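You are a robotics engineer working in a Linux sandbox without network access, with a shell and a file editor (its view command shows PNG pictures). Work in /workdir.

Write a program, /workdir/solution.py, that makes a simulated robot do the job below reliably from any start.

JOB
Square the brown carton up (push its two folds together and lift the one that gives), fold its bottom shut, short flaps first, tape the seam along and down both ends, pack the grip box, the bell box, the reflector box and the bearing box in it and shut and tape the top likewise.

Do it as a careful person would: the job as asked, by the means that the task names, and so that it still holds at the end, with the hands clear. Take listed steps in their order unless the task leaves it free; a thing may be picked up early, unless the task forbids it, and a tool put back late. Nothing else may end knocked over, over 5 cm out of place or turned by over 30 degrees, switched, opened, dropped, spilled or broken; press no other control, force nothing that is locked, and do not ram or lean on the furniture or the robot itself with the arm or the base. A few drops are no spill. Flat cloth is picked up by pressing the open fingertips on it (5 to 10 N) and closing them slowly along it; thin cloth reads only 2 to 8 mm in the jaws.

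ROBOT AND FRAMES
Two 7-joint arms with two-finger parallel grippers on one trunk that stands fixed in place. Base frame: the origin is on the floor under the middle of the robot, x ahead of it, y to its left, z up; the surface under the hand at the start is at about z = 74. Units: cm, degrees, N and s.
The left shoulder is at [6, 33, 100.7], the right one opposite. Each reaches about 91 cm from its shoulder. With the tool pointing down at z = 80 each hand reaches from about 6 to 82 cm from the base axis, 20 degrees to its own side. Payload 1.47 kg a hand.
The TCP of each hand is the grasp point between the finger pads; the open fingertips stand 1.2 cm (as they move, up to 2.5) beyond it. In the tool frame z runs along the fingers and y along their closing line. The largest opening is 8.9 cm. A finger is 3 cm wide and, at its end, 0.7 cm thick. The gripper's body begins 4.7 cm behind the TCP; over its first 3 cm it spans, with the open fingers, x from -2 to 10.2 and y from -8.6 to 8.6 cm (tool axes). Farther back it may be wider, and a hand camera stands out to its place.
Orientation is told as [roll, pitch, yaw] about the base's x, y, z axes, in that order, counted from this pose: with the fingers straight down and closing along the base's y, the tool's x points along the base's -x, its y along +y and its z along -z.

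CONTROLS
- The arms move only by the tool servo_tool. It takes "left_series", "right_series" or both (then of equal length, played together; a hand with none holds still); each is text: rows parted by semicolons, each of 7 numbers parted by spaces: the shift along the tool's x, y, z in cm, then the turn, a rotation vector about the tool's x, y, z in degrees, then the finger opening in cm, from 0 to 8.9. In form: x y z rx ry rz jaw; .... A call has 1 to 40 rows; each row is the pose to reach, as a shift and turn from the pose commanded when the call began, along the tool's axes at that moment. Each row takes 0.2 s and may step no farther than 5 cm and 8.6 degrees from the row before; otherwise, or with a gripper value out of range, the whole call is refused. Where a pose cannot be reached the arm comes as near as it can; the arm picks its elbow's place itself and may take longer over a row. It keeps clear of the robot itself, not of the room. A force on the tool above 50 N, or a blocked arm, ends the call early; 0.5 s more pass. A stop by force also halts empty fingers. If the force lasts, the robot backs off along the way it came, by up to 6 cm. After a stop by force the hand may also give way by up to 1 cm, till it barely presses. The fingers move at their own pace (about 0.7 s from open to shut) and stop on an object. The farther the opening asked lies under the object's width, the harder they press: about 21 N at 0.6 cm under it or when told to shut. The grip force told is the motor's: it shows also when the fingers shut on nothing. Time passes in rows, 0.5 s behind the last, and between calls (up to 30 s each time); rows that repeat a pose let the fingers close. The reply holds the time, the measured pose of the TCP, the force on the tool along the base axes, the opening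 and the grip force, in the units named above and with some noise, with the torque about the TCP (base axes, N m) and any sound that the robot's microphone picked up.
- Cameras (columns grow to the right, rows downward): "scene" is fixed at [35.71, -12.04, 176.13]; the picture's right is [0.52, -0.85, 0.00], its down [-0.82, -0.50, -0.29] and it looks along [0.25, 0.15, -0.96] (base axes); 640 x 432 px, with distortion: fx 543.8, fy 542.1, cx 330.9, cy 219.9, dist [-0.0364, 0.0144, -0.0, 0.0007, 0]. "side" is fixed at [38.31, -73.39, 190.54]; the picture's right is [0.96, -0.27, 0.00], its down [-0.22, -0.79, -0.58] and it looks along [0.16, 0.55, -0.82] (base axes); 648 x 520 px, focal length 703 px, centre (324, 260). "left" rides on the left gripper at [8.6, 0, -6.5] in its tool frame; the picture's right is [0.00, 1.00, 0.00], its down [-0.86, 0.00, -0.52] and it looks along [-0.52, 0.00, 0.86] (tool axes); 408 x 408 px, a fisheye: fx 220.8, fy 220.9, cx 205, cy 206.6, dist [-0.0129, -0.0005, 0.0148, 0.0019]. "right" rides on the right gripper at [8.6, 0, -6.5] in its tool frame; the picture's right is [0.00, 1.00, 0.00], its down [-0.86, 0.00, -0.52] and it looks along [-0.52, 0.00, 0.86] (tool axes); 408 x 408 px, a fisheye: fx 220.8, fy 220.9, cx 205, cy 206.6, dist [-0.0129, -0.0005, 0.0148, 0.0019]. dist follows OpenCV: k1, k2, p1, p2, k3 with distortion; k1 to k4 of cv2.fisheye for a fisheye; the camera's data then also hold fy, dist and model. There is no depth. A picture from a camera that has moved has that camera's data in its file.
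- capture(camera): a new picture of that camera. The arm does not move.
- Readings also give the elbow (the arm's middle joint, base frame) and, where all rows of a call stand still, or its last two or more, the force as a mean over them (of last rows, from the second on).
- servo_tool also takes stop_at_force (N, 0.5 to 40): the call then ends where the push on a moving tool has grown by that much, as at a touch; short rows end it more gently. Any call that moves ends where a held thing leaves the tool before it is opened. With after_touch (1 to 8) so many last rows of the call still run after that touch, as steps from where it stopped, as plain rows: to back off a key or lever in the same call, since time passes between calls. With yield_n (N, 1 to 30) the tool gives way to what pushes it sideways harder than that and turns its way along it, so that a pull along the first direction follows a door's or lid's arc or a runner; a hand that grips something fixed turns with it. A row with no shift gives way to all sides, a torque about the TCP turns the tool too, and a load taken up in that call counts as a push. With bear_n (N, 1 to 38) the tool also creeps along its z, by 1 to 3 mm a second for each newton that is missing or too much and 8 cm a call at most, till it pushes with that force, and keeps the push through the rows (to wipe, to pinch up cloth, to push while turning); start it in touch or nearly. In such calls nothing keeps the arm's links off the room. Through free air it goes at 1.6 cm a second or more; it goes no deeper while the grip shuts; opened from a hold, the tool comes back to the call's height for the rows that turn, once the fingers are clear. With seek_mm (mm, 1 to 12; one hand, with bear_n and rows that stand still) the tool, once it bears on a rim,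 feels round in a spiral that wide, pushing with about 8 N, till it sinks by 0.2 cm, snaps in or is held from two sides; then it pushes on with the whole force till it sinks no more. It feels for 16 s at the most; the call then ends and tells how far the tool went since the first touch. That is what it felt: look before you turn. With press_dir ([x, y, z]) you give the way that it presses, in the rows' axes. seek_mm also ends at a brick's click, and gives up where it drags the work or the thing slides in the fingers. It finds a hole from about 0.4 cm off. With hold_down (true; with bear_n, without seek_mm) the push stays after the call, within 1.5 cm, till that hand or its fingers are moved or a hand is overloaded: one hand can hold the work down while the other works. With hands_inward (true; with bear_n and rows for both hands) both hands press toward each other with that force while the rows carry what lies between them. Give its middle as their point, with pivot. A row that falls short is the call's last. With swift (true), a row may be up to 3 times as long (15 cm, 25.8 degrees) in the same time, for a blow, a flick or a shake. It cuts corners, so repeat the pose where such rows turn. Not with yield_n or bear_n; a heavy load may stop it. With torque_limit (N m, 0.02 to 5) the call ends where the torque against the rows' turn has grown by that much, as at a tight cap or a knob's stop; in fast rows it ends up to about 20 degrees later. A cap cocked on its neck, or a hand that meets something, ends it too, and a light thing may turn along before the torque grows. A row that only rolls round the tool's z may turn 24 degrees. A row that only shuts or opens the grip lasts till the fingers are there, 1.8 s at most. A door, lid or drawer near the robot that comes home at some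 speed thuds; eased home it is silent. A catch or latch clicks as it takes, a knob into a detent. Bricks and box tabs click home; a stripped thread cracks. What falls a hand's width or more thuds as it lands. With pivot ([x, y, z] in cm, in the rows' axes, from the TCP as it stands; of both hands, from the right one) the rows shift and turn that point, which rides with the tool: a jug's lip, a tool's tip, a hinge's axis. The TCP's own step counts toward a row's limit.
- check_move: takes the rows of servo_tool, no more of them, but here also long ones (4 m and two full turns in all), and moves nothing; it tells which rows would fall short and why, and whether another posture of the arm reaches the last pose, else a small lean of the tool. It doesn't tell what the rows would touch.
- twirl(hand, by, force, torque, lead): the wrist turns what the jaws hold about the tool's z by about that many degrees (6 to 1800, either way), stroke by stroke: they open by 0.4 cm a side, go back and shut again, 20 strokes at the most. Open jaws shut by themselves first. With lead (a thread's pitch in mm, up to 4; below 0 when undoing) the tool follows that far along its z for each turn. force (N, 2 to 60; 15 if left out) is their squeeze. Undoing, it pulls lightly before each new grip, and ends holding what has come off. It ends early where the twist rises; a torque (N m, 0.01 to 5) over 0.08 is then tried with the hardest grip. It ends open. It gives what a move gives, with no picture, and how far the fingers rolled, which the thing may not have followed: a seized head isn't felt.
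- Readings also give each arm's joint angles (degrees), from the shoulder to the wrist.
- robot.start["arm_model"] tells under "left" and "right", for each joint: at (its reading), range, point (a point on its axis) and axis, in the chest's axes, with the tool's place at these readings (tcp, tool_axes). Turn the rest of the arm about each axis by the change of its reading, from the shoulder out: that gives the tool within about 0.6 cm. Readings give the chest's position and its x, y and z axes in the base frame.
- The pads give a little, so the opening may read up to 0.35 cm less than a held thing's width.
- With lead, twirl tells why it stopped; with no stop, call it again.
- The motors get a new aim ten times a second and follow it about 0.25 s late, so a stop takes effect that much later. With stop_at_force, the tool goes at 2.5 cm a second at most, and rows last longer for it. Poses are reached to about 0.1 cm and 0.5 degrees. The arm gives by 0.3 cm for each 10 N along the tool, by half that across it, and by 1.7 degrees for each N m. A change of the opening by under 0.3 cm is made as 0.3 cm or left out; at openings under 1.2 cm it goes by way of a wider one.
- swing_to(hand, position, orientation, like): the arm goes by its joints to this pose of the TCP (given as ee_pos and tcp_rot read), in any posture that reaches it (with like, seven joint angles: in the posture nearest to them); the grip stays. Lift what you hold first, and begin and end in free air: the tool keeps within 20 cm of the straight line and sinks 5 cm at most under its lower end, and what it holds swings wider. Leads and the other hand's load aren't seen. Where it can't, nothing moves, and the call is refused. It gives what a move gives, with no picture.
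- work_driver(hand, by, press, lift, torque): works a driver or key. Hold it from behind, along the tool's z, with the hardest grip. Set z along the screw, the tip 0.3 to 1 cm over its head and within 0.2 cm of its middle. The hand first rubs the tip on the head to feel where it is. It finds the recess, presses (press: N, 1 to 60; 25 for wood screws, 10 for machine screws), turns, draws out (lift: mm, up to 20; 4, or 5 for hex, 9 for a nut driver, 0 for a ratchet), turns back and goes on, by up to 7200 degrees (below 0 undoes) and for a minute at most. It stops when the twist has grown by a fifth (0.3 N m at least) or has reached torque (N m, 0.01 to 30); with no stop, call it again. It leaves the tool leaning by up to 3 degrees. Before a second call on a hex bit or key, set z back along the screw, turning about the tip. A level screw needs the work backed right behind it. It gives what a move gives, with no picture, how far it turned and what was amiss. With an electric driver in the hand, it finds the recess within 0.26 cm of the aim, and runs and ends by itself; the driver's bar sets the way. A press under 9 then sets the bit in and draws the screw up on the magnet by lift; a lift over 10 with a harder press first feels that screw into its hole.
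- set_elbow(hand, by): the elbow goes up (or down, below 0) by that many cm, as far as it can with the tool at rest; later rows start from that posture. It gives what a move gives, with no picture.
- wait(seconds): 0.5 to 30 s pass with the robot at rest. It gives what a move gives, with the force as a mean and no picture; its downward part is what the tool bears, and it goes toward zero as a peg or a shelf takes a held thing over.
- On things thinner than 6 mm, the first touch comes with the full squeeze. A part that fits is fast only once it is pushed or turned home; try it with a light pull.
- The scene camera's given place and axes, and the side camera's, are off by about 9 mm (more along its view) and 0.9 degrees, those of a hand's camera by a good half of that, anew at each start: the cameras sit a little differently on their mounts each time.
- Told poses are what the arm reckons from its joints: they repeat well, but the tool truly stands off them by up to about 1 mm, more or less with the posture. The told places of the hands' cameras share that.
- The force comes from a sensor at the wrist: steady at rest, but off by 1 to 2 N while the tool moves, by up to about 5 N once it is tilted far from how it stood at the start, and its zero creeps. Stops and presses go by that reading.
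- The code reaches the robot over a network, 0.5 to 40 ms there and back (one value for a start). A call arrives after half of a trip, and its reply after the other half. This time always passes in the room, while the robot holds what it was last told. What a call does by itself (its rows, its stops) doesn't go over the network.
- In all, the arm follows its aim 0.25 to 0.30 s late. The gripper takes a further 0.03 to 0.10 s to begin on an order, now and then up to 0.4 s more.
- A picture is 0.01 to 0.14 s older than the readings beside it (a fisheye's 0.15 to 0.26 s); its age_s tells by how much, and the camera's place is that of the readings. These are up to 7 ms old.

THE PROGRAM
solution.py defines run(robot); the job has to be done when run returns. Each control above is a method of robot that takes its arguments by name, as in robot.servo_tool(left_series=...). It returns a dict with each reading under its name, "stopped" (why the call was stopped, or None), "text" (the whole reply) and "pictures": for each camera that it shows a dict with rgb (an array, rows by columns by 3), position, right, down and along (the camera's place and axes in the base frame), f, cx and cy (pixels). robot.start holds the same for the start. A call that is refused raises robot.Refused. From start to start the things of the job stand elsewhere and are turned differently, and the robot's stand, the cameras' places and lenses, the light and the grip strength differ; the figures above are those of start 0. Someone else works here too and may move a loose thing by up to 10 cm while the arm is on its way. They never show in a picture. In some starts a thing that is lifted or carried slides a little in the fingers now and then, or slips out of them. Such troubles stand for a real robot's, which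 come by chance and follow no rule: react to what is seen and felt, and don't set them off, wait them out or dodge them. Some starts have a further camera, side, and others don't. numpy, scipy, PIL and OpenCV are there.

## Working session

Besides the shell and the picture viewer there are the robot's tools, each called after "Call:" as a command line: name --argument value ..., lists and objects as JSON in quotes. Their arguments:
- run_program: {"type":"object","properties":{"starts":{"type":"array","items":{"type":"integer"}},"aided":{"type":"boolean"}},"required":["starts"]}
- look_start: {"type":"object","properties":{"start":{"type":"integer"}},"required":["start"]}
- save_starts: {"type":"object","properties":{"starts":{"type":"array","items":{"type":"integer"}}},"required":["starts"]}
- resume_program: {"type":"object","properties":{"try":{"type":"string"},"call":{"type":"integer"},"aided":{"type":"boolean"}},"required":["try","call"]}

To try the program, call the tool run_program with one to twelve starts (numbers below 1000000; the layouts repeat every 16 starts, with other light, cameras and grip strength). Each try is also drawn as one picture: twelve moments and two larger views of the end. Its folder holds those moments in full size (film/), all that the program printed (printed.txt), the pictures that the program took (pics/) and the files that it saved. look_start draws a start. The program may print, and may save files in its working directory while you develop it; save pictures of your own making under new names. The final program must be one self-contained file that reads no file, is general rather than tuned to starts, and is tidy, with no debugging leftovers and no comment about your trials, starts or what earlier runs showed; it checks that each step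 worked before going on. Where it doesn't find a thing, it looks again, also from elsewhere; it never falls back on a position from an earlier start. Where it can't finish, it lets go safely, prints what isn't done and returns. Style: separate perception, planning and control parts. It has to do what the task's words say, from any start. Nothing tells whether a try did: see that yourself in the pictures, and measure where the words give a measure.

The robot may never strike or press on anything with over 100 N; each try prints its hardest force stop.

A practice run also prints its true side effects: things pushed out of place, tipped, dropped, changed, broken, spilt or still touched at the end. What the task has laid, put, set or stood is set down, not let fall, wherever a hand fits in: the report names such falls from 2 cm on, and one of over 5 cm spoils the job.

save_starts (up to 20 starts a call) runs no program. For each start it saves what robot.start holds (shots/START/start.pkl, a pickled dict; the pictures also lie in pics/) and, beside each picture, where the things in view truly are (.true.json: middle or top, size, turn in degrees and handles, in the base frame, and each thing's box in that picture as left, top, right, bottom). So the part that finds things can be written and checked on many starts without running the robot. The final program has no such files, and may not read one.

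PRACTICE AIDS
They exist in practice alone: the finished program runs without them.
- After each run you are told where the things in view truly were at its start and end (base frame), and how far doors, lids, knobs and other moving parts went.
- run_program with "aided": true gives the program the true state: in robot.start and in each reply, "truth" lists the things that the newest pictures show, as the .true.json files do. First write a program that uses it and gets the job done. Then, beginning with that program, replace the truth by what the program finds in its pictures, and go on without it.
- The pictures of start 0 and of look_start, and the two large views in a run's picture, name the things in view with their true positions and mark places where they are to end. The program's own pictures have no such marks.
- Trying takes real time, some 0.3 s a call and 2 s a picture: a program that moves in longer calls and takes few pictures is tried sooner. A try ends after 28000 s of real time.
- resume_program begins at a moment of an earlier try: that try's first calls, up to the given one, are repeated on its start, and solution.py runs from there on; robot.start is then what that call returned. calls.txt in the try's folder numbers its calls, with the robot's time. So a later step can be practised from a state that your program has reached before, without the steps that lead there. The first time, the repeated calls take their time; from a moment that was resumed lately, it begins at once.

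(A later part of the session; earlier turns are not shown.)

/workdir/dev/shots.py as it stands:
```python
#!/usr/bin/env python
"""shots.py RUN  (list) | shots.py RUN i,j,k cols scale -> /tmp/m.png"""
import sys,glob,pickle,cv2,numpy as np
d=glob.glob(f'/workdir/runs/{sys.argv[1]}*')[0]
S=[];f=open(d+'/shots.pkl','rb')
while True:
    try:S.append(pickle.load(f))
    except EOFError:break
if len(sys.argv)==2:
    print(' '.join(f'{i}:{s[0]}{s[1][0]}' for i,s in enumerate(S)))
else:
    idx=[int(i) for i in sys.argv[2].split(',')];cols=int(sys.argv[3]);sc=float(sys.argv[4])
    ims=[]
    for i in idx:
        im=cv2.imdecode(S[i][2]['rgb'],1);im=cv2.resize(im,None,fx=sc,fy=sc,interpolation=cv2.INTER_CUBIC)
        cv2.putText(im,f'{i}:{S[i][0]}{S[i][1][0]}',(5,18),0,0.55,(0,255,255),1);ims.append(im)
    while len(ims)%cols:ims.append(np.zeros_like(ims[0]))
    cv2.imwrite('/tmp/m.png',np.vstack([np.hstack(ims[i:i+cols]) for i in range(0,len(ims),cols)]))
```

Call:
run_program --starts '[16,17,18,19]' --aided true

```text
start 16: the program ran to its end; ended at 843 s after 398 calls; force stops 0; side effects: none; picture: runs/036_start16/film.png
truly, at the start (base frame, cm): brown carton middle [63.5, -15.2, 74.2], turned -87.0 degrees; grip box middle [62.0, 15.3, 75.9], turned 177.0 degrees; brown carton inside top [59.3, -15.4, 81.3], turned -87.0 degrees; bell box middle [62.7, 28.3, 76.4], turned 177.0 degrees; reflector box middle [53.4, 28.8, 75.7], turned 177.0 degrees; bearing box middle [52.8, 16.3, 75.9], turned 177.0 degrees; brown carton back bottom flap middle [55.9, -29.6, 75.1], turned to 0.0 degrees (shut 90.0, open 0.0); brown carton right bottom flap middle [56.4, -32.6, 74.4], turned to -0.0 degrees (shut 90.0, open 0.0); brown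 carton back wall middle [64.2, -29.2, 75.1], turned to 178.0 degrees (shut 90.0, open 0.0); brown carton front bottom flap middle [55.2, -15.6, 74.2], turned to 0.0 degrees (shut 90.0, open 0.0); red tape gun middle [62.0, -46.3, 76.9], turned 7.0 degrees; brown carton back top flap middle [72.6, -28.8, 75.1], turned to 0.0 degrees (shut 90.0, open 0.0); brown carton left bottom flap middle [55.4, -12.6, 74.8], turned to 0.0 degrees (shut 90.0, open 0.0); brown carton left wall middle [63.4, -12.2, 74.8], turned to 2.0 degrees (shut 90.0, open 0.0); brown carton front top flap middle [71.9, -14.8, 74.2], turned to 0.0 degrees (shut 90.0, open 0.0); brown carton left top flap middle [71.4, -11.8, 74.8], turned to 0.0 degrees (shut 90.0, open 0.0)
truly, at the end (base frame, cm): brown carton middle [56.7, -19.8, 85.9], turned 22.0 degrees; grip box middle [62.0, 15.3, 75.9], turned 177.0 degrees; brown carton inside top [54.0, -13.1, 90.1], turned 22.0 degrees; bell box middle [62.7, 28.3, 76.4], turned 177.0 degrees; reflector box middle [53.4, 28.8, 75.7], turned 177.0 degrees; bearing box middle [52.8, 16.3, 75.9], turned 177.0 degrees; brown carton left bottom flap middle [48.2, -15.6, 90.3], turned to 90.5 degrees (shut 90.0, open 0.0); brown carton front bottom flap middle [55.3, -16.5, 90.7], turned to 90.3 degrees (shut 90.0, open 0.0); brown carton back bottom flap middle [53.3, -9.5, 90.7], turned to 90.3 degrees (shut 90.0, open 0.0); brown carton left wall middle [44.8, -16.8, 85.9], turned to 87.2 degrees (shut 90.0, open 0.0); brown carton right bottom flap middle [60.4, -10.4, 90.3], turned to 90.3 degrees (shut 90.0, open 0.0); brown carton back wall middle [51.9, -6.2, 85.9], turned to 92.8 degrees (shut 90.0, open 0.0); brown carton right wall middle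 [63.8, -9.2, 85.9], turned to 87.2 degrees (shut 90.0, open 0.0); brown carton left top flap middle [44.8, -16.8, 77.9], turned to 0.0 degrees (shut 90.0, open 0.0); brown carton front top flap middle [56.6, -19.7, 77.5], turned to 1.6 degrees (shut 90.0, open 0.0); black spares tray middle [57.8, 21.1, 74.7], turned 177.0 degrees
truly, parts that move: brown carton back bottom flap turns from 90 (shut) to 0 (open) degrees: 0 at the start, 0 to 90.4 on the way, 90.3 at the end; brown carton right bottom flap turns from 90 (shut) to 0 (open) degrees: -0 at the start, -0 to 149.1 on the way, 90.3 at the end; brown carton back wall turns from 90 (shut) to 0 (open) degrees: 178 at the start, 45 to 178 on the way, 92.8 at the end; brown carton front bottom flap turns from 90 (shut) to 0 (open) degrees: 0 at the start, -0.1 to 90.4 on the way, 90.3 at the end; brown carton back top flap turns from 90 (shut) to 0 (open) degrees: 0 at the start, -2.6 to 0.7 on the way, -0.2 at the end; brown carton left bottom flap turns from 90 (shut) to 0 (open) degrees: 0 at the start, 0 to 149.4 on the way, 90.5 at the end; brown carton left wall turns from 90 (shut) to 0 (open) degrees: 2 at the start, 2 to 135 on the way, 87.2 at the end; brown carton front top flap turns from 90 (shut) to 0 (open) degrees: 0 at the start, 0 to 4.2 on the way, 1.6 at the end
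[-2.7 -0.1  4.6] n 5.3 shift [ 0.27 -0.22] w 2.24 0 L [-1.5  0.2 14.9] at [-10.15  -0.06  92.21]
    roll [-9.8 92.3] 72 F [-1.1 -0.   8.3] n 8.3 shift [ 0.28 -0.24] w 2.24 0 L [-1.1  0.2 14.7] at [-9.61 -0.05 92.29]
    roll [-8.  92.3] 72 F [-1.  -0.4  8.3] n 8.3 shift [ 0.28 -0.22] w 2.24 0 L [-1.1  0.2 14.8] at [-7.84 -0.11 92.38]
    roll [-6.  92.3] 72 F [-0.8 -0.2  8.6] n 8.6 shift [ 0.28 -0.21] w 2.24 1 L [-1.1  0.1 14.8] at [-5.91 -0.1  92.38]
    roll [-4.  92.3] 72 F [-1.1 -0.2  8.9] n 8.9 shift [ 0.28 -0.18] w 2.24 1 L [-1.1  0.2 14.7] at [-3.93 -0.06 92.39]
    stop: stopped in row 4 (left hand): the held thing left the tool; the commanded pose is now the measured one
    stop: left hand out of reach, approached as far as the arm can: row 5 (row 5: the arm would meet the other arm; short by 0.3 cm and 0.0 degrees)
    stop: stopped in row 24 (right hand): the held thing left the tool; the commanded pose is now the measured one
  laid [ 0.2 -0.1  0. ]
Trying to tape the bottom: left hand out of reach, approached as far as the arm can: row 5 (row 5: the arm would meet the other arm; short by 0.3 cm and 0.0 degrees).
     in <lambda>:1782 > tape:2041 > let_up:2068 > move:1486 call 358
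  carton
     [ 54.2 -13.  202.   93.1  84.5  85.8] 0.95 235
     [ 54.2 -13.  202.   93.1  84.4  85.8] 0.95 235
     TRUE [54.0, -13.1, 90.1] 22.0 bbf=90 btf=-0 bw=93 fbf=90 ftf=2 lbf=90 ltf=0 lw=87 rbf=90 rtf=-0 rw=87
  find tape gun [ 62.8 -57.2  78.9] 0.09 11 TRUE [68.6, -45.1, 76.9] 15.0 tilt 0
  find tape gun [ 68.4 -45.1  15.8] 0.95 188 TRUE [68.6, -45.1, 76.9] 15.0 tilt 0
  costs [1.1 1.2 1.3] chose 0 1.1
  costs [  1449.2     77.6 132179.      94.     170.9     94.2] chose 1 77.6
  costs [0.  0.1 0.2] chose 0 0.0
  costs [  0.    0.1   0.2 118.7] chose 0 0.0
  confirm [ 0.1  0.  -0.2] 0.97 114
    stop: stopped in row 24 (right hand): the held thing left the tool; the commanded pose is now the measured one
Trying to tape the bottom: the tape gun has slipped out of the hand.
     in <lambda>:1782 > tape:2031 > take:1704 > gauge:1687 call 389
  carton
     [ 54.2 -12.9 202.   93.2  83.5  86.8] 0.93 229
     TRUE [54.0, -13.1, 90.1] 22.0 bbf=90 btf=-0 bw=93 fbf=90 ftf=2 lbf=90 ltf=0 lw=87 rbf=90 rtf=-0 rw=87
Stopped: could not tape the bottom. Not done: tape the bottom, turn the carton over, spread the top flaps, pack the grip box, pack the bell box, pack the reflector box, pack the bearing box, fold the short top flaps, fold the long top flaps, tape the top.

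start 17: the program ran to its end; ended at 795 s after 353 calls; force stops 0; side effects: none; picture: runs/036_start17/film.png
truly, at the start (base frame, cm): brown carton middle [61.7, -17.5, 74.2], turned -96.0 degrees; grip box middle [54.9, 6.0, 75.9], turned 91.0 degrees; brown carton inside top [57.5, -17.1, 81.3], turned -96.0 degrees; bell box middle [67.9, 6.3, 76.4], turned 91.0 degrees; reflector box middle [67.7, 15.6, 75.7], turned 91.0 degrees; bearing box middle [55.2, 15.3, 75.9], turned 91.0 degrees; brown carton back bottom flap middle [51.8, -30.5, 75.1], turned to 0.0 degrees (shut 90.0, open 0.0); black spares tray middle [60.3, 10.6, 74.7], turned 91.0 degrees; brown carton front bottom flap middle [53.4, -16.6, 74.2], turned to 0.0 degrees (shut 90.0, open 0.0); brown carton left bottom flap middle [54.1, -13.7, 74.8], turned to 0.0 degrees (shut 90.0, open 0.0); brown carton back wall middle [60.1, -31.4, 75.1], turned to 178.0 degrees (shut 90.0, open 0.0); brown carton left wall middle [62.1, -14.6, 74.8], turned to 2.0 degrees (shut 90.0, open 0.0); brown carton left top flap middle [70.0, -15.4, 74.8], turned to 0.0 degrees (shut 90.0, open 0.0); brown carton back top flap middle [68.5, -32.4, 75.1], turned to 0.0 degrees (shut 90.0, open 0.0); brown carton front top flap middle [70.0, -18.5, 74.2], turned to 0.0 degrees (shut 90.0, open 0.0)
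truly, at the end (base frame, cm): brown carton middle [57.0, -23.4, 79.0], turned -165.0 degrees; grip box middle [54.9, 6.0, 75.9], turned 91.0 degrees; brown carton inside top [55.1, -16.5, 74.8], turned -165.0 degrees; bell box middle [67.9, 6.3, 76.4], turned 91.0 degrees; reflector box middle [67.7, 15.6, 75.7], turned 91.0 degrees; bearing box middle [55.2, 15.3, 75.9], turned 91.0 degrees; brown carton right top flap middle [45.1, -19.2, 87.0], turned to 1.0 degrees (shut 90.0, open 0.0); brown carton front top flap middle [57.0, -23.5, 87.4], turned to -1.5 degrees (shut 90.0, open 0.0); brown carton back top flap middle [52.7, -9.7, 87.4], turned to 1.2 degrees (shut 90.0, open 0.0); brown carton left top flap middle [64.6, -13.8, 87.0], turned to 0.0 degrees (shut 90.0, open 0.0); brown carton right wall middle [45.0, -19.2, 79.0], turned to 87.7 degrees (shut 90.0, open 0.0); brown carton back wall middle [52.7, -9.7, 79.0], turned to 92.3 degrees (shut 90.0, open 0.0); brown carton right bottom flap middle [48.4, -18.2, 74.6], turned to 90.0 degrees (shut 90.0, open 0.0); brown carton front bottom flap middle [56.0, -19.9, 74.2], turned to 90.3 degrees (shut 90.0, open 0.0); brown carton left wall middle [64.6, -13.8, 79.0], turned to 87.7 degrees (shut 90.0, open 0.0); brown carton back bottom flap middle [53.6, -13.1, 74.2], turned to 90.2 degrees (shut 90.0, open 0.0)
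truly, parts that move: brown carton back bottom flap turns from 90 (shut) to 0 (open) degrees: 0 at the start, 0 to 90.4 on the way, 90.2 at the end; brown carton front bottom flap turns from 90 (shut) to 0 (open) degrees: 0 at the start, 0 to 90.4 on the way, 90.3 at the end; brown carton left bottom flap turns from 90 (shut) to 0 (open) degrees: 0 at the start, 0 to 150.1 on the way, 90 at the end; brown carton back wall turns from 90 (shut) to 0 (open) degrees: 178 at the start, 45 to 178 on the way, 92.3 at the end; brown carton left wall turns from 90 (shut) to 0 (open) degrees: 2 at the start, 2 to 135 on the way, 87.7 at the end; brown carton left top flap turns from 90 (shut) to 0 (open) degrees: 0 at the start, 0 to 0 on the way, 0 at the end; brown carton back top flap turns from 90 (shut) to 0 (open) degrees: 0 at the start, -0.9 to 1.3 on the way, 1.2 at the end; brown carton front top flap turns from 90 (shut) to 0 (open) degrees: 0 at the start, -1.5 to 2.3 on the way, -1.5 at the end
to turn the carton over: left hand out of reach, approached as far as the arm can: row 18 (row 18: joint 7 at its end (1 is at the shoulder); short by 0.5 cm and 3.0 degrees).
     in turn_over:1958 > tumble:1944 > move:1486 call 278
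  carton
     [ 54.9 -16.4 195.3  87.8   0.6   0.6] 0.95 194
     [ 56.4 -16.2 194.8  95.   81.7  84.2] 0.34 79
     TRUE [55.1, -16.5, 74.8] -165.0 bbf=90 btf=1 bw=92 fbf=90 ftf=0 lbf=90 ltf=0 lw=88 rbf=90 rtf=1 rw=88
=== 8 spread the top flaps: call 290 clock 677.1 cpu 37
  costs [0.  0.1 0.2] chose 0 0.0
  confirm [-0.  -0.1 -0.1] 0.84 135
    stop: stopped in row 6 (left hand): the force on the tool changed by as much as was asked; the commanded pose now lies on the row's line, as far along as the tool got
Trying to spread the top flaps: a hand met something on its way in.
     in flare:1988 > bend_flaps:1964 > feel_in:1496 call 297
  carton
     [ 55.  -16.5 195.1  87.6 -63.9 -46.1] 0.59 146
     [ 54.9 -16.4 195.3  87.7  -1.2   1.2] 0.93 194
     TRUE [55.1, -16.5, 74.8] -165.0 bbf=90 btf=1 bw=92 fbf=90 ftf=-2 lbf=90 ltf=0 lw=88 rbf=90 rtf=1 rw=88
  costs [0.  0.1 0.2] chose 0 0.0
  confirm [-0. -0.  0.] 0.84 137
    stop: stopped in row 6 (left hand): the force on the tool changed by as much as was asked; the commanded pose now lies on the row's line, as far along as the tool got
Trying to spread the top flaps: a hand met something on its way in.
     in flare:1988 > bend_flaps:1964 > feel_in:1496 call 316
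  carton
     [ 55.  -16.5 195.1  87.6 -64.2 -46. ] 0.59 146
     [ 54.9 -16.4 195.2  87.7  -1.3   1.1] 0.93 193
     TRUE [55.1, -16.5, 74.8] -165.0 bbf=90 btf=1 bw=92 fbf=90 ftf=-2 lbf=90 ltf=0 lw=88 rbf=90 rtf=1 rw=88
  costs [0.  0.1 0.2] chose 0 0.0
  confirm [-0.  -0.1  0. ] 0.8 129
    stop: stopped in row 6 (left hand): the force on the tool changed by as much as was asked; the commanded pose now lies on the row's line, as far along as the tool got
Trying to spread the top flaps: a hand met something on its way in.
     in flare:1988 > bend_flaps:1964 > feel_in:1496 call 335
  carton
     [ 55.  -16.4 195.2  87.6 -64.5 -46. ] 0.59 145
     [ 55.  -16.4 195.3  87.7  -0.9   1.2] 0.93 194
     TRUE [55.1, -16.5, 74.8] -165.0 bbf=90 btf=1 bw=92 fbf=90 ftf=-2 lbf=90 ltf=0 lw=88 rbf=90 rtf=1 rw=88
Stopped: could not spread the top flaps. Not done: spread the top flaps, pack the grip box, pack the bell box, pack the reflector box, pack the bearing box, fold the short top flaps, fold the long top flaps, tape the top.

start 18: the program ran to its end; ended at 940 s after 431 calls; force stops 0; side effects: none; picture: runs/036_start18/film.png
truly, at the start (base frame, cm): brown carton middle [64.6, -4.3, 74.2], turned -72.0 degrees; grip box middle [57.1, 32.8, 75.9], turned 3.0 degrees; brown carton inside top [60.6, -5.6, 81.3], turned -72.0 degrees; bell box middle [57.8, 19.8, 76.4], turned 3.0 degrees; reflector box middle [67.1, 20.3, 75.7], turned 3.0 degrees; bearing box middle [66.4, 32.8, 75.9], turned 3.0 degrees; black spares tray middle [61.9, 27.5, 74.7], turned 3.0 degrees; brown carton front bottom flap middle [56.6, -6.8, 74.2], turned to 0.0 degrees (shut 90.0, open 0.0); brown carton left bottom flap middle [56.1, -3.9, 74.8], turned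 to 0.0 degrees (shut 90.0, open 0.0); brown carton back bottom flap middle [60.9, -20.2, 75.1], turned to 0.0 degrees (shut 90.0, open 0.0); brown carton left wall middle [63.7, -1.4, 74.8], turned to 2.0 degrees (shut 90.0, open 0.0); brown carton back wall middle [68.9, -17.6, 75.1], turned to 178.0 degrees (shut 90.0, open 0.0)
truly, at the end (base frame, cm): brown carton middle [64.7, -9.0, 79.0], turned 178.0 degrees; grip box middle [57.1, 32.8, 75.9], turned 3.0 degrees; brown carton inside top [64.9, -1.9, 74.8], turned 178.0 degrees; bell box middle [57.8, 19.8, 76.4], turned 3.0 degrees; reflector box middle [67.1, 20.3, 75.7], turned 3.0 degrees; bearing box middle [66.4, 32.8, 75.9], turned 3.0 degrees; brown carton back top flap middle [64.8, 5.3, 87.4], turned to 0.7 degrees (shut 90.0, open 0.0); brown carton right top flap middle [54.6, -1.5, 87.0], turned to 0.3 degrees (shut 90.0, open 0.0); brown carton front top flap middle [64.7, -9.1, 87.4], turned to -1.5 degrees (shut 90.0, open 0.0); brown carton right wall middle [54.6, -1.5, 79.0], turned to 88.2 degrees (shut 90.0, open 0.0); brown carton back wall middle [64.8, 5.3, 79.0], turned to 91.8 degrees (shut 90.0, open 0.0); black spares tray middle [61.9, 27.5, 74.7], turned 3.0 degrees
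truly, parts that move: brown carton front bottom flap turns from 90 (shut) to 0 (open) degrees: 0 at the start, -0.1 to 90.4 on the way, 90.3 at the end; brown carton left bottom flap turns from 90 (shut) to 0 (open) degrees: 0 at the start, 0 to 143.6 on the way, 90 at the end; brown carton back bottom flap turns from 90 (shut) to 0 (open) degrees: 0 at the start, 0 to 90.3 on the way, 90.2 at the end; brown carton left wall turns from 90 (shut) to 0 (open) degrees: 2 at the start, 2 to 135 on the way, 88.2 at the end; brown carton back wall turns from 90 (shut) to 0 (open) degrees: 178 at the start, 45 to 178 on the way, 91.8 at the end; brown carton left top flap turns from 90 (shut) to 0 (open) degrees: 0 at the start, 0 to 0 on the way, 0 at the end; brown carton front top flap turns from 90 (shut) to 0 (open) degrees: 0 at the start, -1.5 to 2.1 on the way, -1.5 at the end; brown carton back top flap turns from 90 (shut) to 0 (open) degrees: 0 at the start, -1 to 1.9 on the way, 0.7 at the end
 ltf=0 lw=88 rbf=90 rtf=0 rw=88
  costs [ 5.   1.8 10.1  0.9 20.4  1.1 14.4 13.8  2.3  1.9  1.7  1.5] chose 10 1.7
  confirm [0.  0.4 0.4] 0.83 70
    squeeze [ 0.3  6.6 -0.3] [ 0.7 -6.1  1.6]
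    turned [-1.   6.8  0.2] [ 1.5 -6.9 -0.8]
  carton
     [ 64.5  -1.7 178.2  87.8  -0.6   0.3] 0.91 190
     [ 66.2  -1.3 180.5  81.7  83.2  84.4] 0.41 110
     TRUE [64.8, -1.9, 74.8] 178.0 bbf=90 btf=0 bw=92 fbf=90 ftf=0 lbf=90 ltf=0 lw=88 rbf=90 rtf=0 rw=88
=== 8 spread the top flaps: call 368 clock 822.0 cpu 36
  costs [0.1 0.1 0.2] chose 0 0.1
  confirm [ 0.  -0.  -0.1] 0.78 126
    stop: stopped in row 6 (left hand): the force on the tool changed by as much as was asked; the commanded pose now lies on the row's line, as far along as the tool got
Trying to spread the top flaps: a hand met something on its way in.
     in flare:1988 > bend_flaps:1964 > feel_in:1496 call 375
  carton
     [ 64.5  -1.6 178.2  88.2 -67.6 -66.1] 0.55 135
     [ 64.5  -1.7 178.1  87.9  -1.    0.3] 0.91 192
     TRUE [64.8, -1.9, 74.8] 178.0 bbf=90 btf=0 bw=92 fbf=90 ftf=-0 lbf=90 ltf=0 lw=88 rbf=90 rtf=0 rw=88
  costs [0.1 0.1 0.2] chose 0 0.1
  confirm [ 0.1 -0.   0.1] 0.77 125
    stop: stopped in row 6 (left hand): the force on the tool changed by as much as was asked; the commanded pose now lies on the row's line, as far along as the tool got
Trying to spread the top flaps: a hand met something on its way in.
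     in flare:1988 > bend_flaps:1964 > feel_in:1496 call 394
  carton
     [ 64.6  -1.6 178.1  88.  -66.6 -65.8] 0.55 136
     [ 64.5  -1.7 178.1  87.9  -2.2   0.5] 0.91 192
     TRUE [64.9, -1.9, 74.8] 178.0 bbf=90 btf=0 bw=92 fbf=90 ftf=-1 lbf=90 ltf=0 lw=88 rbf=90 rtf=0 rw=88
  costs [0.1 0.1 0.2] chose 0 0.1
  confirm [ 0.1 -0.  -0.1] 0.8 130
    stop: stopped in row 6 (left hand): the force on the tool changed by as much as was asked; the commanded pose now lies on the row's line, as far along as the tool got
Trying to spread the top flaps: a hand met something on its way in.
     in flare:1988 > bend_flaps:1964 > feel_in:1496 call 413
  carton
     [ 64.7  -1.7 178.   87.8 -66.3 -65.8] 0.56 135
     [ 64.6  -1.8 178.1  87.8  -2.3   0.7] 0.91 191
     TRUE [64.9, -1.9, 74.8] 178.0 bbf=90 btf=1 bw=92 fbf=90 ftf=-2 lbf=90 ltf=0 lw=88 rbf=90 rtf=0 rw=88
Stopped: could not spread the top flaps. Not done: spread the top flaps, pack the grip box, pack the bell box, pack the reflector box, pack the bearing box, fold the short top flaps, fold the long top flaps, tape the top.

start 19: the program ran to its end; ended at 1317 s after 586 calls; force stops 0; side effects: none; picture: runs/036_start19/film.png
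truly, at the start (base frame, cm): brown carton middle [57.2, -9.7, 74.2], turned -92.0 degrees; grip box middle [66.8, 22.6, 75.9], turned -98.0 degrees; brown carton inside top [53.0, -9.5, 81.3], turned -92.0 degrees; bell box middle [53.9, 24.3, 76.4], turned -98.0 degrees; reflector box middle [52.7, 15.1, 75.7], turned -98.0 degrees; bearing box middle [65.1, 13.4, 75.9], turned -98.0 degrees; brown carton back wall middle [56.6, -23.6, 75.1], turned to 178.0 degrees (shut 90.0, open 0.0); brown carton back top flap middle [65.0, -24.0, 75.1], turned to 0.0 degrees (shut 90.0, open 0.0); brown carton back bottom flap middle [48.3, -23.3, 75.1], turned to 0.0 degrees (shut 90.0, open 0.0); brown carton front top flap middle [65.6, -10.0, 74.2], turned to 0.0 degrees (shut 90.0, open 0.0); brown carton left wall middle [57.4, -6.6, 74.8], turned to 2.0 degrees (shut 90.0, open 0.0); brown carton front bottom flap middle [48.9, -9.3, 74.2], turned to 0.0 degrees (shut 90.0, open 0.0); brown carton left top flap middle [65.3, -7.0, 74.8], turned to 0.0 degrees (shut 90.0, open 0.0); brown carton left bottom flap middle [49.4, -6.3, 74.8], turned to 0.0 degrees (shut 90.0, open 0.0); black spares tray middle [60.8, 18.8, 74.7], turned -98.0 degrees; red tape gun middle [62.9, -51.0, 76.9], turned -22.0 degrees
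truly, at the end (base frame, cm): brown carton middle [57.8, -21.0, 79.0], turned -164.0 degrees; grip box middle [62.9, -12.5, 76.2], turned -161.0 degrees; brown carton inside top [55.8, -14.1, 74.8], turned -164.0 degrees; bell box middle [54.4, -11.2, 76.3], turned -164.0 degrees; reflector box middle [49.5, -19.6, 76.0], turned -162.0 degrees; bearing box middle [56.6, -17.0, 75.8], turned -74.0 degrees; brown carton right top flap middle [49.1, -15.9, 83.4], turned to 90.0 degrees (shut 90.0, open 0.0); brown carton front top flap middle [56.8, -17.6, 83.8], turned to 90.3 degrees (shut 90.0, open 0.0); brown carton back top flap middle [54.1, -10.8, 83.8], turned to 90.3 degrees (shut 90.0, open 0.0); brown carton right wall middle [45.7, -17.0, 79.0], turned to 87.2 degrees (shut 90.0, open 0.0); brown carton left top flap middle [61.9, -12.5, 83.4], turned to 90.0 degrees (shut 90.0, open 0.0); brown carton back wall middle [53.2, -7.4, 79.0], turned to 92.8 degrees (shut 90.0, open 0.0); brown carton front bottom flap middle [56.8, -17.6, 74.2], turned to 90.0 degrees (shut 90.0, open 0.0); brown carton left wall middle [65.2, -11.4, 79.0], turned to 87.2 degrees (shut 90.0, open 0.0); brown carton back bottom flap middle [54.1, -10.8, 74.2], turned to 90.0 degrees (shut 90.0, open 0.0); brown carton left bottom flap middle [61.9, -12.5, 74.5], turned to 89.7 degrees (shut 90.0, open 0.0)
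truly, parts that move: brown carton back wall turns from 90 (shut) to 0 (open) degrees: 178 at the start, 45 to 178 on the way, 92.8 at the end; brown carton back top flap turns from 90 (shut) to 0 (open) degrees: 0 at the start, -100 to 90.4 on the way, 90.3 at the end; brown carton back bottom flap turns from 90 (shut) to 0 (open) degrees: 0 at the start, 0 to 90.4 on the way, 90 at the end; brown carton front top flap turns from 90 (shut) to 0 (open) degrees: 0 at the start, -101.1 to 90.4 on the way, 90.3 at the end; brown carton left wall turns from 90 (shut) to 0 (open) degrees: 2 at the start, 2 to 135 on the way, 87.2 at the end; brown carton front bottom flap turns from 90 (shut) to 0 (open) degrees: 0 at the start, -0.3 to 90.3 on the way, 90 at the end; brown carton left top flap turns from 90 (shut) to 0 (open) degrees: 0 at the start, 0 to 142.7 on the way, 90 at the end; brown carton left bottom flap turns from 90 (shut) to 0 (open) degrees: 0 at the start, 0 to 150.3 on the way, 89.7 at the end
ow 4 (left hand): the held thing left the tool; the commanded pose is now the measured one
    roll [-2.  85.5] 67 F [-0.3  0.3  7.3] n 7.3 shift [ 0.   -0.08] w 2.2 1 L [ 0.1 -0.1  0.1] at [-2.02  0.03 85.48]
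    roll [ 0.  85.5] 61 F [-0.3  0.8  7.5] n 7.5 shift [ 0.   -0.06] w 2.2 1 L [ 0.1 -0.1 -0.1] at [-0.02  0.04 85.44]
    roll [ 2.  85.5] 56 F [0.2 0.4 7.6] n 7.6 shift [ 0.   -0.03] w 2.2 2 L [0. 0. 0.] at [ 2.04  0.09 85.41]
    roll [ 4.  85.5] 51 F [-0.2  0.5  6.7] n 6.7 shift [0.   0.02] w 2.2 1 L [ 0.1 -0.3 -0.1] at [ 4.14  0.02 85.36]
    roll [ 6.  85.5] 45 F [-0.1  0.3  6.8] n 6.8 shift [0.   0.03] w 2.2 1 L [ 0.1 -0.2  0. ] at [ 6.12  0.07 85.29]
    roll [ 8.  85.5] 40 F [-0.2  0.5  6.8] n 6.8 shift [0.   0.05] w 2.2 1 L [ 0.   0.1 -0.1] at [ 8.18  0.02 85.22]
    press 15 [-0.3] [0.]
    roll [11.5 83.9] 40 F [5.4 0.8 1.9] n 5.4 shift [0.3  0.07] w 2.25 1 L [-1.1  1.8 14.3] at [11.43 -0.12 84.21]
    roll [11.5 83.1] 40 F [4.2 0.8 0.8] n 4.2 shift [0.31 0.07] w 2.25 0 L [-1.1  1.7 14.2] at [11.45 -0.1  83.32]
    roll [11.5 83.1] 40 F [4.9 0.7 0.6] n 4.9 shift [0.22 0.07] w 2.25 0 L [-1.   1.7 14.3] at [11.43 -0.13 83.31]
    roll [11.5 82.2] 40 F [4.7 0.7 1. ] n 4.7 shift [0.19 0.07] w 2.27 1 L [-0.9  1.6 14.2] at [11.35 -0.12 82.36]
    roll [11.5 81.3] 40 F [5.3 0.6 1.1] n 5.3 shift [0.15 0.07] w 2.27 0 L [-0.9  1.6 14.4] at [11.33 -0.11 81.53]
    roll [11.5 80.5] 40 F [4.9 0.2 0.8] n 4.9 shift [0.16 0.07] w 2.27 0 L [-0.9  1.5 14.3] at [11.32 -0.1  80.68]
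    roll [11.5 79.6] 40 F [4.3 0.3 0.3] n 4.3 shift [0.12 0.07] w 2.27 1 L [-0.7  1.4 14.2] at [11.28 -0.11 79.81]
    roll [11.5 79.6] 40 F [5.2 0.7 1. ] n 5.2 shift [0.04 0.07] w 2.27 1 L [-0.8  1.5 14.1] at [11.29 -0.1  79.79]
    roll [11.5 78.7] 40 F [4.  0.4 0. ] n 4.0 shift [0.04 0.07] w 2.27 1 L [-0.8  1.5 14.1] at [11.23 -0.16 78.9 ]
    roll [11.5 78.7] 40 F [5.8 0.5 0.7] n 5.8 shift [-0.08  0.07] w 2.27 1 L [-0.7  1.4 14.2] at [11.22 -0.16 78.87]
    stop: stopped in row 4 (left hand): the held thing left the tool; the commanded pose is now the measured one
  slip [-0.08 -0.    0.26  2.71] grasp [ 0.02  0.12 -0.08  0.46] TRUE handle [0.06 0.02 3.09] centre [9.48 1.73 2.74] pitch 2.2
  laid [ 0.1  0.3 -1.3]
  carton
     [ 55.5 -14.2 196.2  87.5  85.9  88.9] 0.95 218
     [ 55.5 -14.2 196.2  87.5  55.3  76.9] 0.87 183
     TRUE [55.8, -14.1, 74.8] -164.0 bbf=90 btf=90 bw=93 fbf=90 ftf=90 lbf=90 ltf=90 lw=87 rbf=90 rtf=90 rw=87
  cover 1.0
The carton is packed and taped.
```

```bash
cd /workdir; for s in 16 17 18 19; do echo "#### $s"; grep -E "^===|Trying|stop:.*reach|POSTURE|REFUSED|spot \[|survey tape|find tape|cover" runs/036_start$s/printed.txt | cut -c1-200 | grep -v "^=== \(1\|2\|3\|4\|5\) " ; done; grep -n -B3 -A8 "=== 6" runs/036_start16/printed.txt | cut -c1-170
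```

```text
#### 16
=== 0 find the things: call 0 clock 0.0 cpu 1
  survey tape gun [ 52.9 -49.2   7.9] 1.0 126 TRUE [53.0, -49.2, 76.9] 7.0 tilt 0
opening spot [[63.8, -22.1, 92.9], [51.0, -14.1, 80.0]] [[631.0, 85.5, 1027.9, 144.6, 0.0, 7.3, 1.8, 0.0], [0.6, 0.0, 0.9, 0.0, 0.4, 0.0, 0.1, 1.7]]
opening spot [[51.3, -14.7, 81.3], [51.0, -14.7, 80.0]] [[0.3, 0.0, 1.9, 0.0, 0.2, 0.0, 0.0, 0.0], [0.3, 0.0, 1.1, 0.0, 0.4, 0.0, 0.0, 0.0]]
work spot [ 54.  -13.  200.3] [[0.7, 0.8, 0.0, 0.2, 0.0, 0.0, 0.0, 0.0, 0.7, 0.5, 0.0, 2.8, 1.1, 6.0, 0.7, 0.0, 0.0, 0.5, 0.0]]
=== 6 tape the bottom: call 156 clock 386.8 cpu 25
  find tape gun [ 52.9 -49.1   7.5] 1.0 134 TRUE [53.0, -49.2, 76.9] 7.0 tilt 0
  find tape gun [ 53.2 -49.7   9.8] 1.0 159 TRUE [53.3, -49.7, 76.9] 9.0 tilt 0
    stop: left hand out of reach, approached as far as the arm can: row 5 (row 5: the arm would meet the other arm; short by 1.0 cm and 0.0 degrees)
Trying to tape the bottom: left hand out of reach, approached as far as the arm can: row 5 (row 5: the arm would meet the other arm; short by 1.0 cm and 0.0 degrees).
  find tape gun [ 52.9 -50.4  11.9] 0.97 152 TRUE [53.0, -50.5, 76.9] 11.0 tilt 0
    stop: left hand out of reach, approached as far as the arm can: row 5 (row 5: the arm would meet the other arm; short by 0.3 cm and 0.0 degrees)
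Trying to tape the bottom: left hand out of reach, approached as far as the arm can: row 5 (row 5: the arm would meet the other arm; short by 0.3 cm and 0.0 degrees).
  find tape gun [ 62.8 -57.2  78.9] 0.09 11 TRUE [68.6, -45.1, 76.9] 15.0 tilt 0
  find tape gun [ 68.4 -45.1  15.8] 0.95 188 TRUE [68.6, -45.1, 76.9] 15.0 tilt 0
Trying to tape the bottom: the tape gun has slipped out of the hand.
#### 17
=== 0 find the things: call 0 clock 0.0 cpu 0
  survey tape gun [ 49.3 -56.9   0.2] 0.98 124 TRUE [49.1, -57.0, 76.9] 0.0 tilt 0
opening spot [[61.0, -24.4, 83.6], [51.5, -21.7, 81.7]] [[13.1, 105.2, 188.0, 292.5, 0.0, 0.0, 0.0, 0.0], [2.4, 0.1, 2.0, 0.4, 0.2, 0.1, 0.0, 1.0]]
opening spot [[51.5, -21.8, 82.0], [51.5, -21.8, 81.7]] [[2.4, 0.1, 2.4, 0.4, 0.2, 0.1, 0.0, 0.0], [2.4, 0.1, 2.0, 0.4, 0.2, 0.1, 0.0, 0.0]]
work spot [ 54.  -18.4 196.3] [[0.6, 0.7, 0.0, 0.1, 0.0, 0.0, 0.0, 0.0, 0.5, 0.4, 0.1, 3.7, 2.0, 6.1, 0.7, 0.1, 0.0, 0.6, 0.0]]
=== 6 tape the bottom: call 156 clock 385.1 cpu 26
  find tape gun [ 49.2 -56.9  -0. ] 0.97 158 TRUE [49.1, -57.0, 76.9] 0.0 tilt 0
  cover 1.0
=== 7 turn the carton over: call 248 clock 562.3 cpu 29
    stop: left hand out of reach, approached as far as the arm can: row 18 (row 18: joint 7 at its end (1 is at the shoulder); short by 0.7 cm and 4.0 degrees)
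Trying to turn the carton over: left hand out of reach, approached as far as the arm can: row 18 (row 18: joint 7 at its end (1 is at the shoulder); short by 0.7 cm and 4.0 degrees).
    stop: left hand out of reach, approached as far as the arm can: row 18 (row 18: joint 7 at its end (1 is at the shoulder); short by 0.5 cm and 3.0 degrees)
Trying to turn the carton over: left hand out of reach, approached as far as the arm can: row 18 (row 18: joint 7 at its end (1 is at the shoulder); short by 0.5 cm and 3.0 degrees).
=== 8 spread the top flaps: call 290 clock 677.1 cpu 37
Trying to spread the top flaps: a hand met something on its way in.
Trying to spread the top flaps: a hand met something on its way in.
Trying to spread the top flaps: a hand met something on its way in.
#### 18
=== 0 find the things: call 0 clock 0.0 cpu 0
  survey tape gun [ 64.  -53.1  17.8] 0.98 131 TRUE [64.2, -53.3, 76.9] 17.0 tilt 0
opening spot [[66.6, -10.9, 107.4], [59.5, -11.6, 90.0]] [[12.3, 77.1, 132161.8, 96.9, 0.0, 0.0, 0.0, 0.0], [0.0, 0.1, 0.4, 0.2, 0.1, 0.0, 0.0, 1.0]]
opening spot [[59.9, -12.0, 92.5], [59.5, -12.0, 90.0]] [[0.0, 0.1, 1.0, 0.2, 0.1, 0.0, 0.0, 0.0], [0.0, 0.1, 0.4, 0.2, 0.1, 0.0, 0.0, 0.1]]
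work spot [ 63.5  -2.3 177.7] [[0.5, 0.6, 0.0, 0.4, 0.0, 0.0, 0.0, 0.0, 1.7, 2.0, 0.3, 5.2, 1.6, 6.1, 0.7, 0.0, 0.0, 0.1, 0.0]]
=== 6 tape the bottom: call 157 clock 393.3 cpu 26
  find tape gun [ 64.1 -53.   17.6] 1.0 159 TRUE [64.2, -53.3, 76.9] 17.0 tilt 0
Trying to tape the bottom: the roller does not meet the carton where it should.
  find tape gun [ 63.9 -53.   17.5] 1.0 154 TRUE [64.0, -53.2, 76.9] 17.0 tilt 0
  cover 1.0
=== 7 turn the carton over: call 332 clock 736.7 cpu 31
=== 8 spread the top flaps: call 368 clock 822.0 cpu 36
Trying to spread the top flaps: a hand met something on its way in.
Trying to spread the top flaps: a hand met something on its way in.
Trying to spread the top flaps: a hand met something on its way in.
#### 19
=== 0 find the things: call 0 clock 0.0 cpu 0
  survey tape gun [ 53.7 -49.1 -21.6] 1.0 133 TRUE [53.6, -49.0, 76.9] -22.0 tilt 0
opening spot [[57.0, -16.7, 87.5], [51.5, -13.3, 96.7]] [[0.2, 0.2, 10.5, 0.4, 0.0, 0.0, 0.0, 0.0], [0.2, 0.0, 0.8, 0.0, 0.1, 0.1, 0.0, 0.8]]
opening spot [[51.9, -13.3, 95.9], [52.0, -13.3, 96.7]] [[0.2, 0.0, 1.0, 0.0, 0.0, 0.1, 0.0, 0.0], [0.2, 0.0, 1.0, 0.0, 0.0, 0.1, 0.0, 0.0]]
work spot [ 54.5 -15.2 197.7] [[0.6, 0.7, 0.0, 0.1, 0.0, 0.0, 0.0, 0.0, 0.7, 0.5, 1.0, 3.1, 1.4, 11.0, 0.8, 0.0, 0.0, 0.4, 0.0]]
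=== 6 tape the bottom: call 156 clock 389.6 cpu 26
  find tape gun [ 53.7 -49.  -22.3] 0.96 116 TRUE [53.6, -49.0, 76.9] -22.0 tilt 0
  cover 1.0
=== 7 turn the carton over: call 245 clock 571.5 cpu 28
    stop: left hand out of reach, approached as far as the arm can: row 18 (row 18: joint 7 at its end (1 is at the shoulder); short by 0.5 cm and 3.0 degrees)
Trying to turn the carton over: left hand out of reach, approached as far as the arm can: row 18 (row 18: joint 7 at its end (1 is at the shoulder); short by 0.5 cm and 3.0 degrees).
=== 8 spread the top flaps: call 284 clock 676.0 cpu 37
=== 9 pack the grip box: call 302 clock 722.0 cpu 39
=== 10 pack the bell box: call 349 clock 811.1 cpu 43
=== 11 pack the reflector box: call 378 clock 862.5 cpu 45
=== 12 pack the bearing box: call 425 clock 950.7 cpu 50
=== 13 fold the short top flaps: call 454 clock 1003.7 cpu 52
=== 14 fold the long top flaps: call 473 clock 1062.3 cpu 55
=== 15 tape the top: call 491 clock 1115.0 cpu 57
  find tape gun [ 53.8 -48.7 -22.5] 0.95 114 TRUE [53.7, -48.8, 76.9] -23.0 tilt 0
  cover 1.0
76-     [ 54.2 -12.9 200.6  93.2  51.3  51. ] 0.99 231
77-     [ 54.2 -12.9 200.4  93.   -9.5  50.8] 0.73 194
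78-     TRUE [54.0, -13.0, 90.1] 20.0 bbf=51 btf=1 bw=93 fbf=51 ftf=0 lbf=91 ltf=0 lw=87 rbf=90 rtf=-0 rw=87
79:=== 6 tape the bottom: call 156 clock 386.8 cpu 25
80-  find tape gun [ 52.9 -49.1   7.5] 1.0 134 TRUE [53.0, -49.2, 76.9] 7.0 tilt 0
81-  costs [1.5 0.9 1. ] chose 1 0.9
82-  costs [0.  0.1 6.6 0.3 0.4 0.5] chose 0 0.0
83-  costs [0.  0.1 0.2] chose 0 0.0
84-  costs [ 0.   0.1  0.2 55.1] chose 1 0.1
85-  confirm [-0.  -0.  -0.1] 1.0 117
86-  slip [ 0.32 -0.   -1.74 -7.04] grasp [-0.18  0.16  1.15  6.26] TRUE handle [0.08 0.05 2.72] centre [9.38 1.78 2.9 ] pitch -1.1
87-  confirm [ 0.2  0.  -0. ] 0.97 93
```

View /workdir/runs/036_start16/film.png

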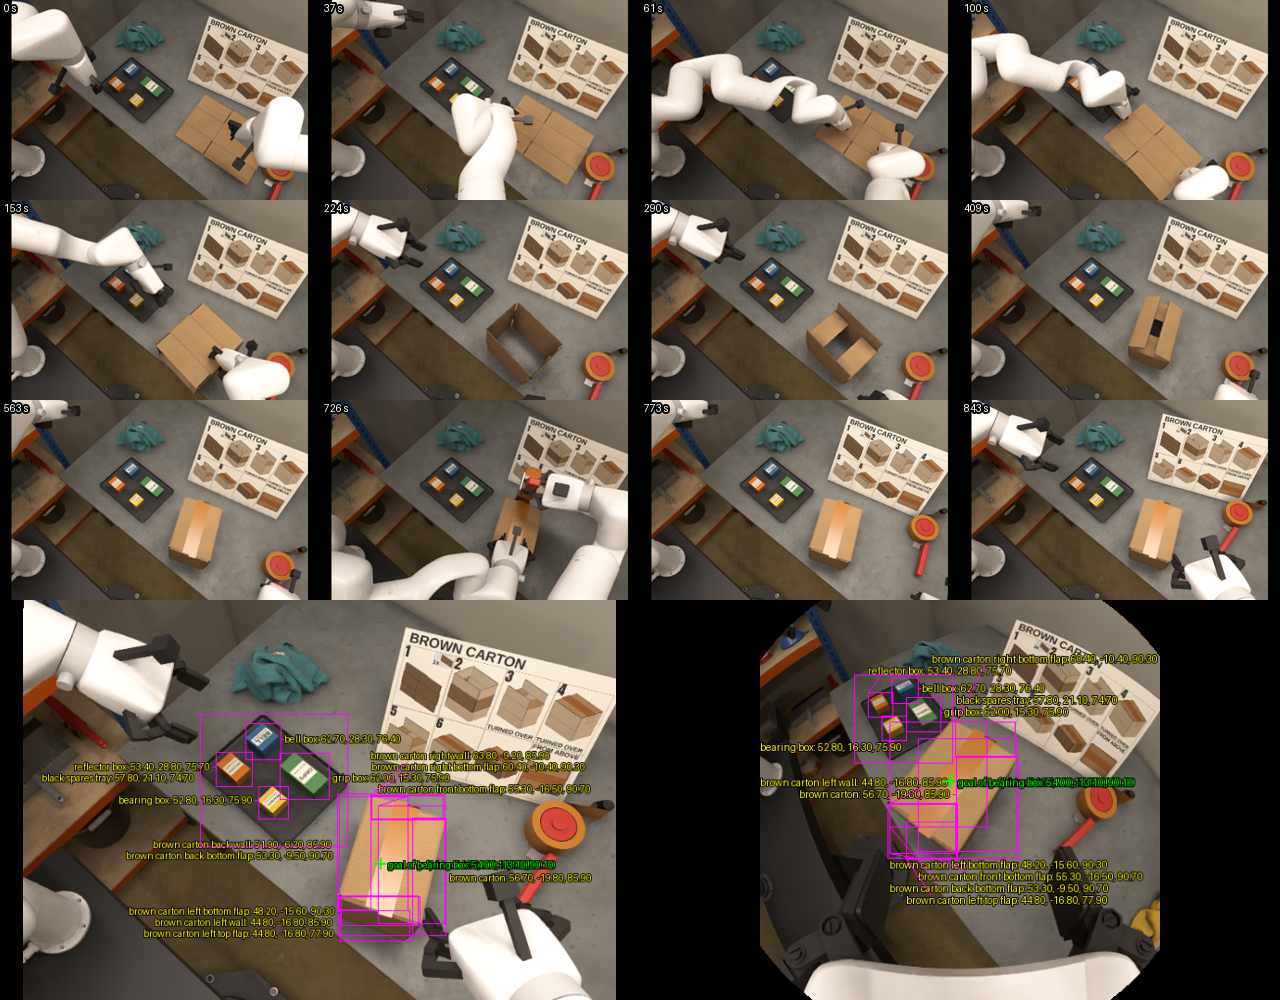

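```bash
cd /workdir; sed -n '86,400p' runs/036_start16/printed.txt | grep -v "roll \[ *-\?[0-8]\.\|press\|carton$\|^     \[\|costs" | awk '!/roll/ || c++%5==0' | cut -c1-165 | head -60; python dev/shots.py 036_start16 | sed -n 1,200p | awk '$0 ~ /right/' | tail -22 | tr '\n' ';' | cut -c1-900
```

```text
  slip [ 0.32 -0.   -1.74 -7.04] grasp [-0.18  0.16  1.15  6.26] TRUE handle [0.08 0.05 2.72] centre [9.38 1.78 2.9 ] pitch -1.1
  confirm [ 0.2  0.  -0. ] 0.97 93
  slip [ 0.37 -0.   -1.6  -6.85] grasp [-0.18  0.16  1.15  6.26] TRUE handle [0.03 0.05 2.83] centre [9.37 1.72 2.88] pitch -0.3
    roll [-11.6  85.5] 72 F [-8.2 -0.2  0.7] n 8.2 shift [-0.3  0. ] w 2.24 0 L [-3.2  0.  14.5] at [-11.78   0.03  85.73]
    roll [-11.6  88. ] 72 F [-3.7  0.  -0.1] n 3.7 shift [-0.35  0.  ] w 2.24 0 L [-2.   0.1 14.1] at [-11.29   0.14  87.95]
    roll [-11.4  91.3] 72 F [-4.   0.4  1.9] n 4.4 shift [ 0. -0.] w 2.24 1 L [-1.9  0.  14. ] at [-10.92   0.12  91.37]
    stop: stopped in row 4 (left hand): the held thing left the tool; the commanded pose is now the measured one
    roll [11.5 90.7] 34 F [ 7.2 -0.4  2.1] n 7.2 shift [0.3  0.29] w 2.24 0 L [ 0.8  0.6 14.6] at [11.65 -0.19 91.05]
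    roll [11.5 87.2] 34 F [ 5.5 -0.   0.6] n 5.5 shift [0.33 0.29] w 2.24 0 L [ 0.4  0.8 14.9] at [11.64 -0.14 87.56]
  slip [ 0.36 -0.   -1.69 -6.51] grasp [-0.18  0.16  1.15  6.26] TRUE handle [0.15 0.05 2.84] centre [9.5  1.68 2.87] pitch -0.2
  laid [ 0.1  0.4 -2.7]
     TRUE [54.1, -13.0, 90.1] 21.0 bbf=90 btf=0 bw=93 fbf=90 ftf=1 lbf=90 ltf=0 lw=87 rbf=90 rtf=-0 rw=87
  find tape gun [ 53.2 -49.7   9.8] 1.0 159 TRUE [53.3, -49.7, 76.9] 9.0 tilt 0
  confirm [-0.  0.  0.] 1.0 117
  slip [ 0.29 -0.   -1.81 -6.64] grasp [-0.18  0.18  1.31  6.39] TRUE handle [0.02 0.04 2.85] centre [9.41 1.75 2.88] pitch -0.2
  confirm [ 0.2 -0.1 -0. ] 0.86 42
  slip [ 0.38 -0.   -1.79 -6.88] grasp [-0.18  0.18  1.31  6.39] TRUE handle [-0.02  0.02  2.84] centre [9.33 1.7  2.91] pitch -0.4
    roll [-11.6  86.3] 72 F [-4.7 -0.2 -0.6] n 4.7 shift [-0.57  0.  ] w 2.24 0 L [-1.  -0.1 14.7] at [-11.67   0.15  86.4 ]
    roll [-11.6  88.8] 72 F [-3.6  0.1 -0.1] n 3.6 shift [-0.16 -0.  ] w 2.24 0 L [-1.2  0.  14.7] at [-11.13   0.19  88.87]
    roll [-10.9  91.9] 72 F [-4.7  0.4  3. ] n 5.3 shift [ 0.18 -0.04] w 2.24 1 L [-2.1  0.3 14.9] at [-10.62   0.04  92.05]
    stop: stopped in row 4 (left hand): the held thing left the tool; the commanded pose is now the measured one
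    stop: left hand out of reach, approached as far as the arm can: row 5 (row 5: the arm would meet the other arm; short by 1.0 cm and 0.0 degrees)
  slip [ 0.98 -0.   -1.63 -6.86] grasp [-0.18  0.18  1.31  6.39] TRUE handle [0.72 0.03 2.92] centre [10.03  1.75  3.03] pitch -0.7
  laid [ 0.8  0.4 -2. ]
Trying to tape the bottom: left hand out of reach, approached as far as the arm can: row 5 (row 5: the arm would meet the other arm; short by 1.0 cm and 0.0 degrees)
     in <lambda>:1782 > tape:2041 > let_up:2068 > move:1486 call 294
     TRUE [54.0, -13.0, 90.1] 22.0 bbf=90 btf=0 bw=93 fbf=90 ftf=1 lbf=90 ltf=0 lw=87 rbf=90 rtf=-0 rw=87
  find tape gun [ 52.9 -50.4  11.9] 0.97 152 TRUE [53.0, -50.5, 76.9] 11.0 tilt 0
  confirm [ 0.  -0.2  0. ] 1.0 117
  slip [ 0.19 -0.   -1.02 -4.41] grasp [-0.16  0.16  0.47  3.35] TRUE handle [0.   0.06 2.84] centre [9.33 1.78 2.97] pitch -0.8
  confirm [ 0.2 -0.1  0. ] 0.83 39
  slip [ 0.25 -0.   -0.8  -3.67] grasp [-0.16  0.16  0.47  3.35] TRUE handle [-0.02 -0.01  2.77] centre [9.29 1.74 2.92] pitch -0.9
    roll [-11.6  85.5] 72 F [-8.3 -0.2  0.7] n 8.3 shift [-0.3  0. ] w 2.24 0 L [-3.4  0.6 15.9] at [-11.85   0.14  85.72]
    roll [-11.6  88. ] 72 F [-4.2 -0.  -0.6] n 4.2 shift [-0.33  0.  ] w 2.24 0 L [-1.1  0.1 14.9] at [-11.39   0.09  88.  ]
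    roll [-11.6  90.5] 72 F [-5.2  0.1 -0.5] n 5.2 shift [-0. -0.] w 2.24 0 L [-1.7  0.2 15. ] at [-11.28   0.12  90.54]
    roll [-9.8 92.3] 72 F [-1.1 -0.   8.3] n 8.3 shift [ 0.28 -0.24] w 2.24 0 L [-1.1  0.2 14.7] at [-9.61 -0.05 92.29]
    stop: stopped in row 4 (left hand): the held thing left the tool; the commanded pose is now the measured one
    stop: left hand out of reach, approached as far as the arm can: row 5 (row 5: the arm would meet the other arm; short by 0.3 cm and 0.0 degrees)
    stop: stopped in row 24 (right hand): the held thing left the tool; the commanded pose is now the measured one
  laid [ 0.2 -0.1  0. ]
Trying to tape the bottom: left hand out of reach, approached as far as the arm can: row 5 (row 5: the arm would meet the other arm; short by 0.3 cm and 0.0 degrees)
     in <lambda>:1782 > tape:2041 > let_up:2068 > move:1486 call 358
     TRUE [54.0, -13.1, 90.1] 22.0 bbf=90 btf=-0 bw=93 fbf=90 ftf=2 lbf=90 ltf=0 lw=87 rbf=90 rtf=-0 rw=87
  find tape gun [ 62.8 -57.2  78.9] 0.09 11 TRUE [68.6, -45.1, 76.9] 15.0 tilt 0
  find tape gun [ 68.4 -45.1  15.8] 0.95 188 TRUE [68.6, -45.1, 76.9] 15.0 tilt 0
  confirm [ 0.1  0.  -0.2] 0.97 114
    stop: stopped in row 24 (right hand): the held thing left the tool; the commanded pose is now the measured one
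Trying to tape the bottom: the tape gun has slipped out of the hand.
     in <lambda>:1782 > tape:2031 > take:1704 > gauge:1687 call 389
     TRUE [54.0, -13.1, 90.1] 22.0 bbf=90 btf=-0 bw=93 fbf=90 ftf=2 lbf=90 ltf=0 lw=87 rbf=90 rtf=-0 rw=87
Stopped: could not tape the bottom. Not done: tape the bottom, turn the carton over, spread the top flaps, pack the grip box, pack the bell box, pack the reflector b
```

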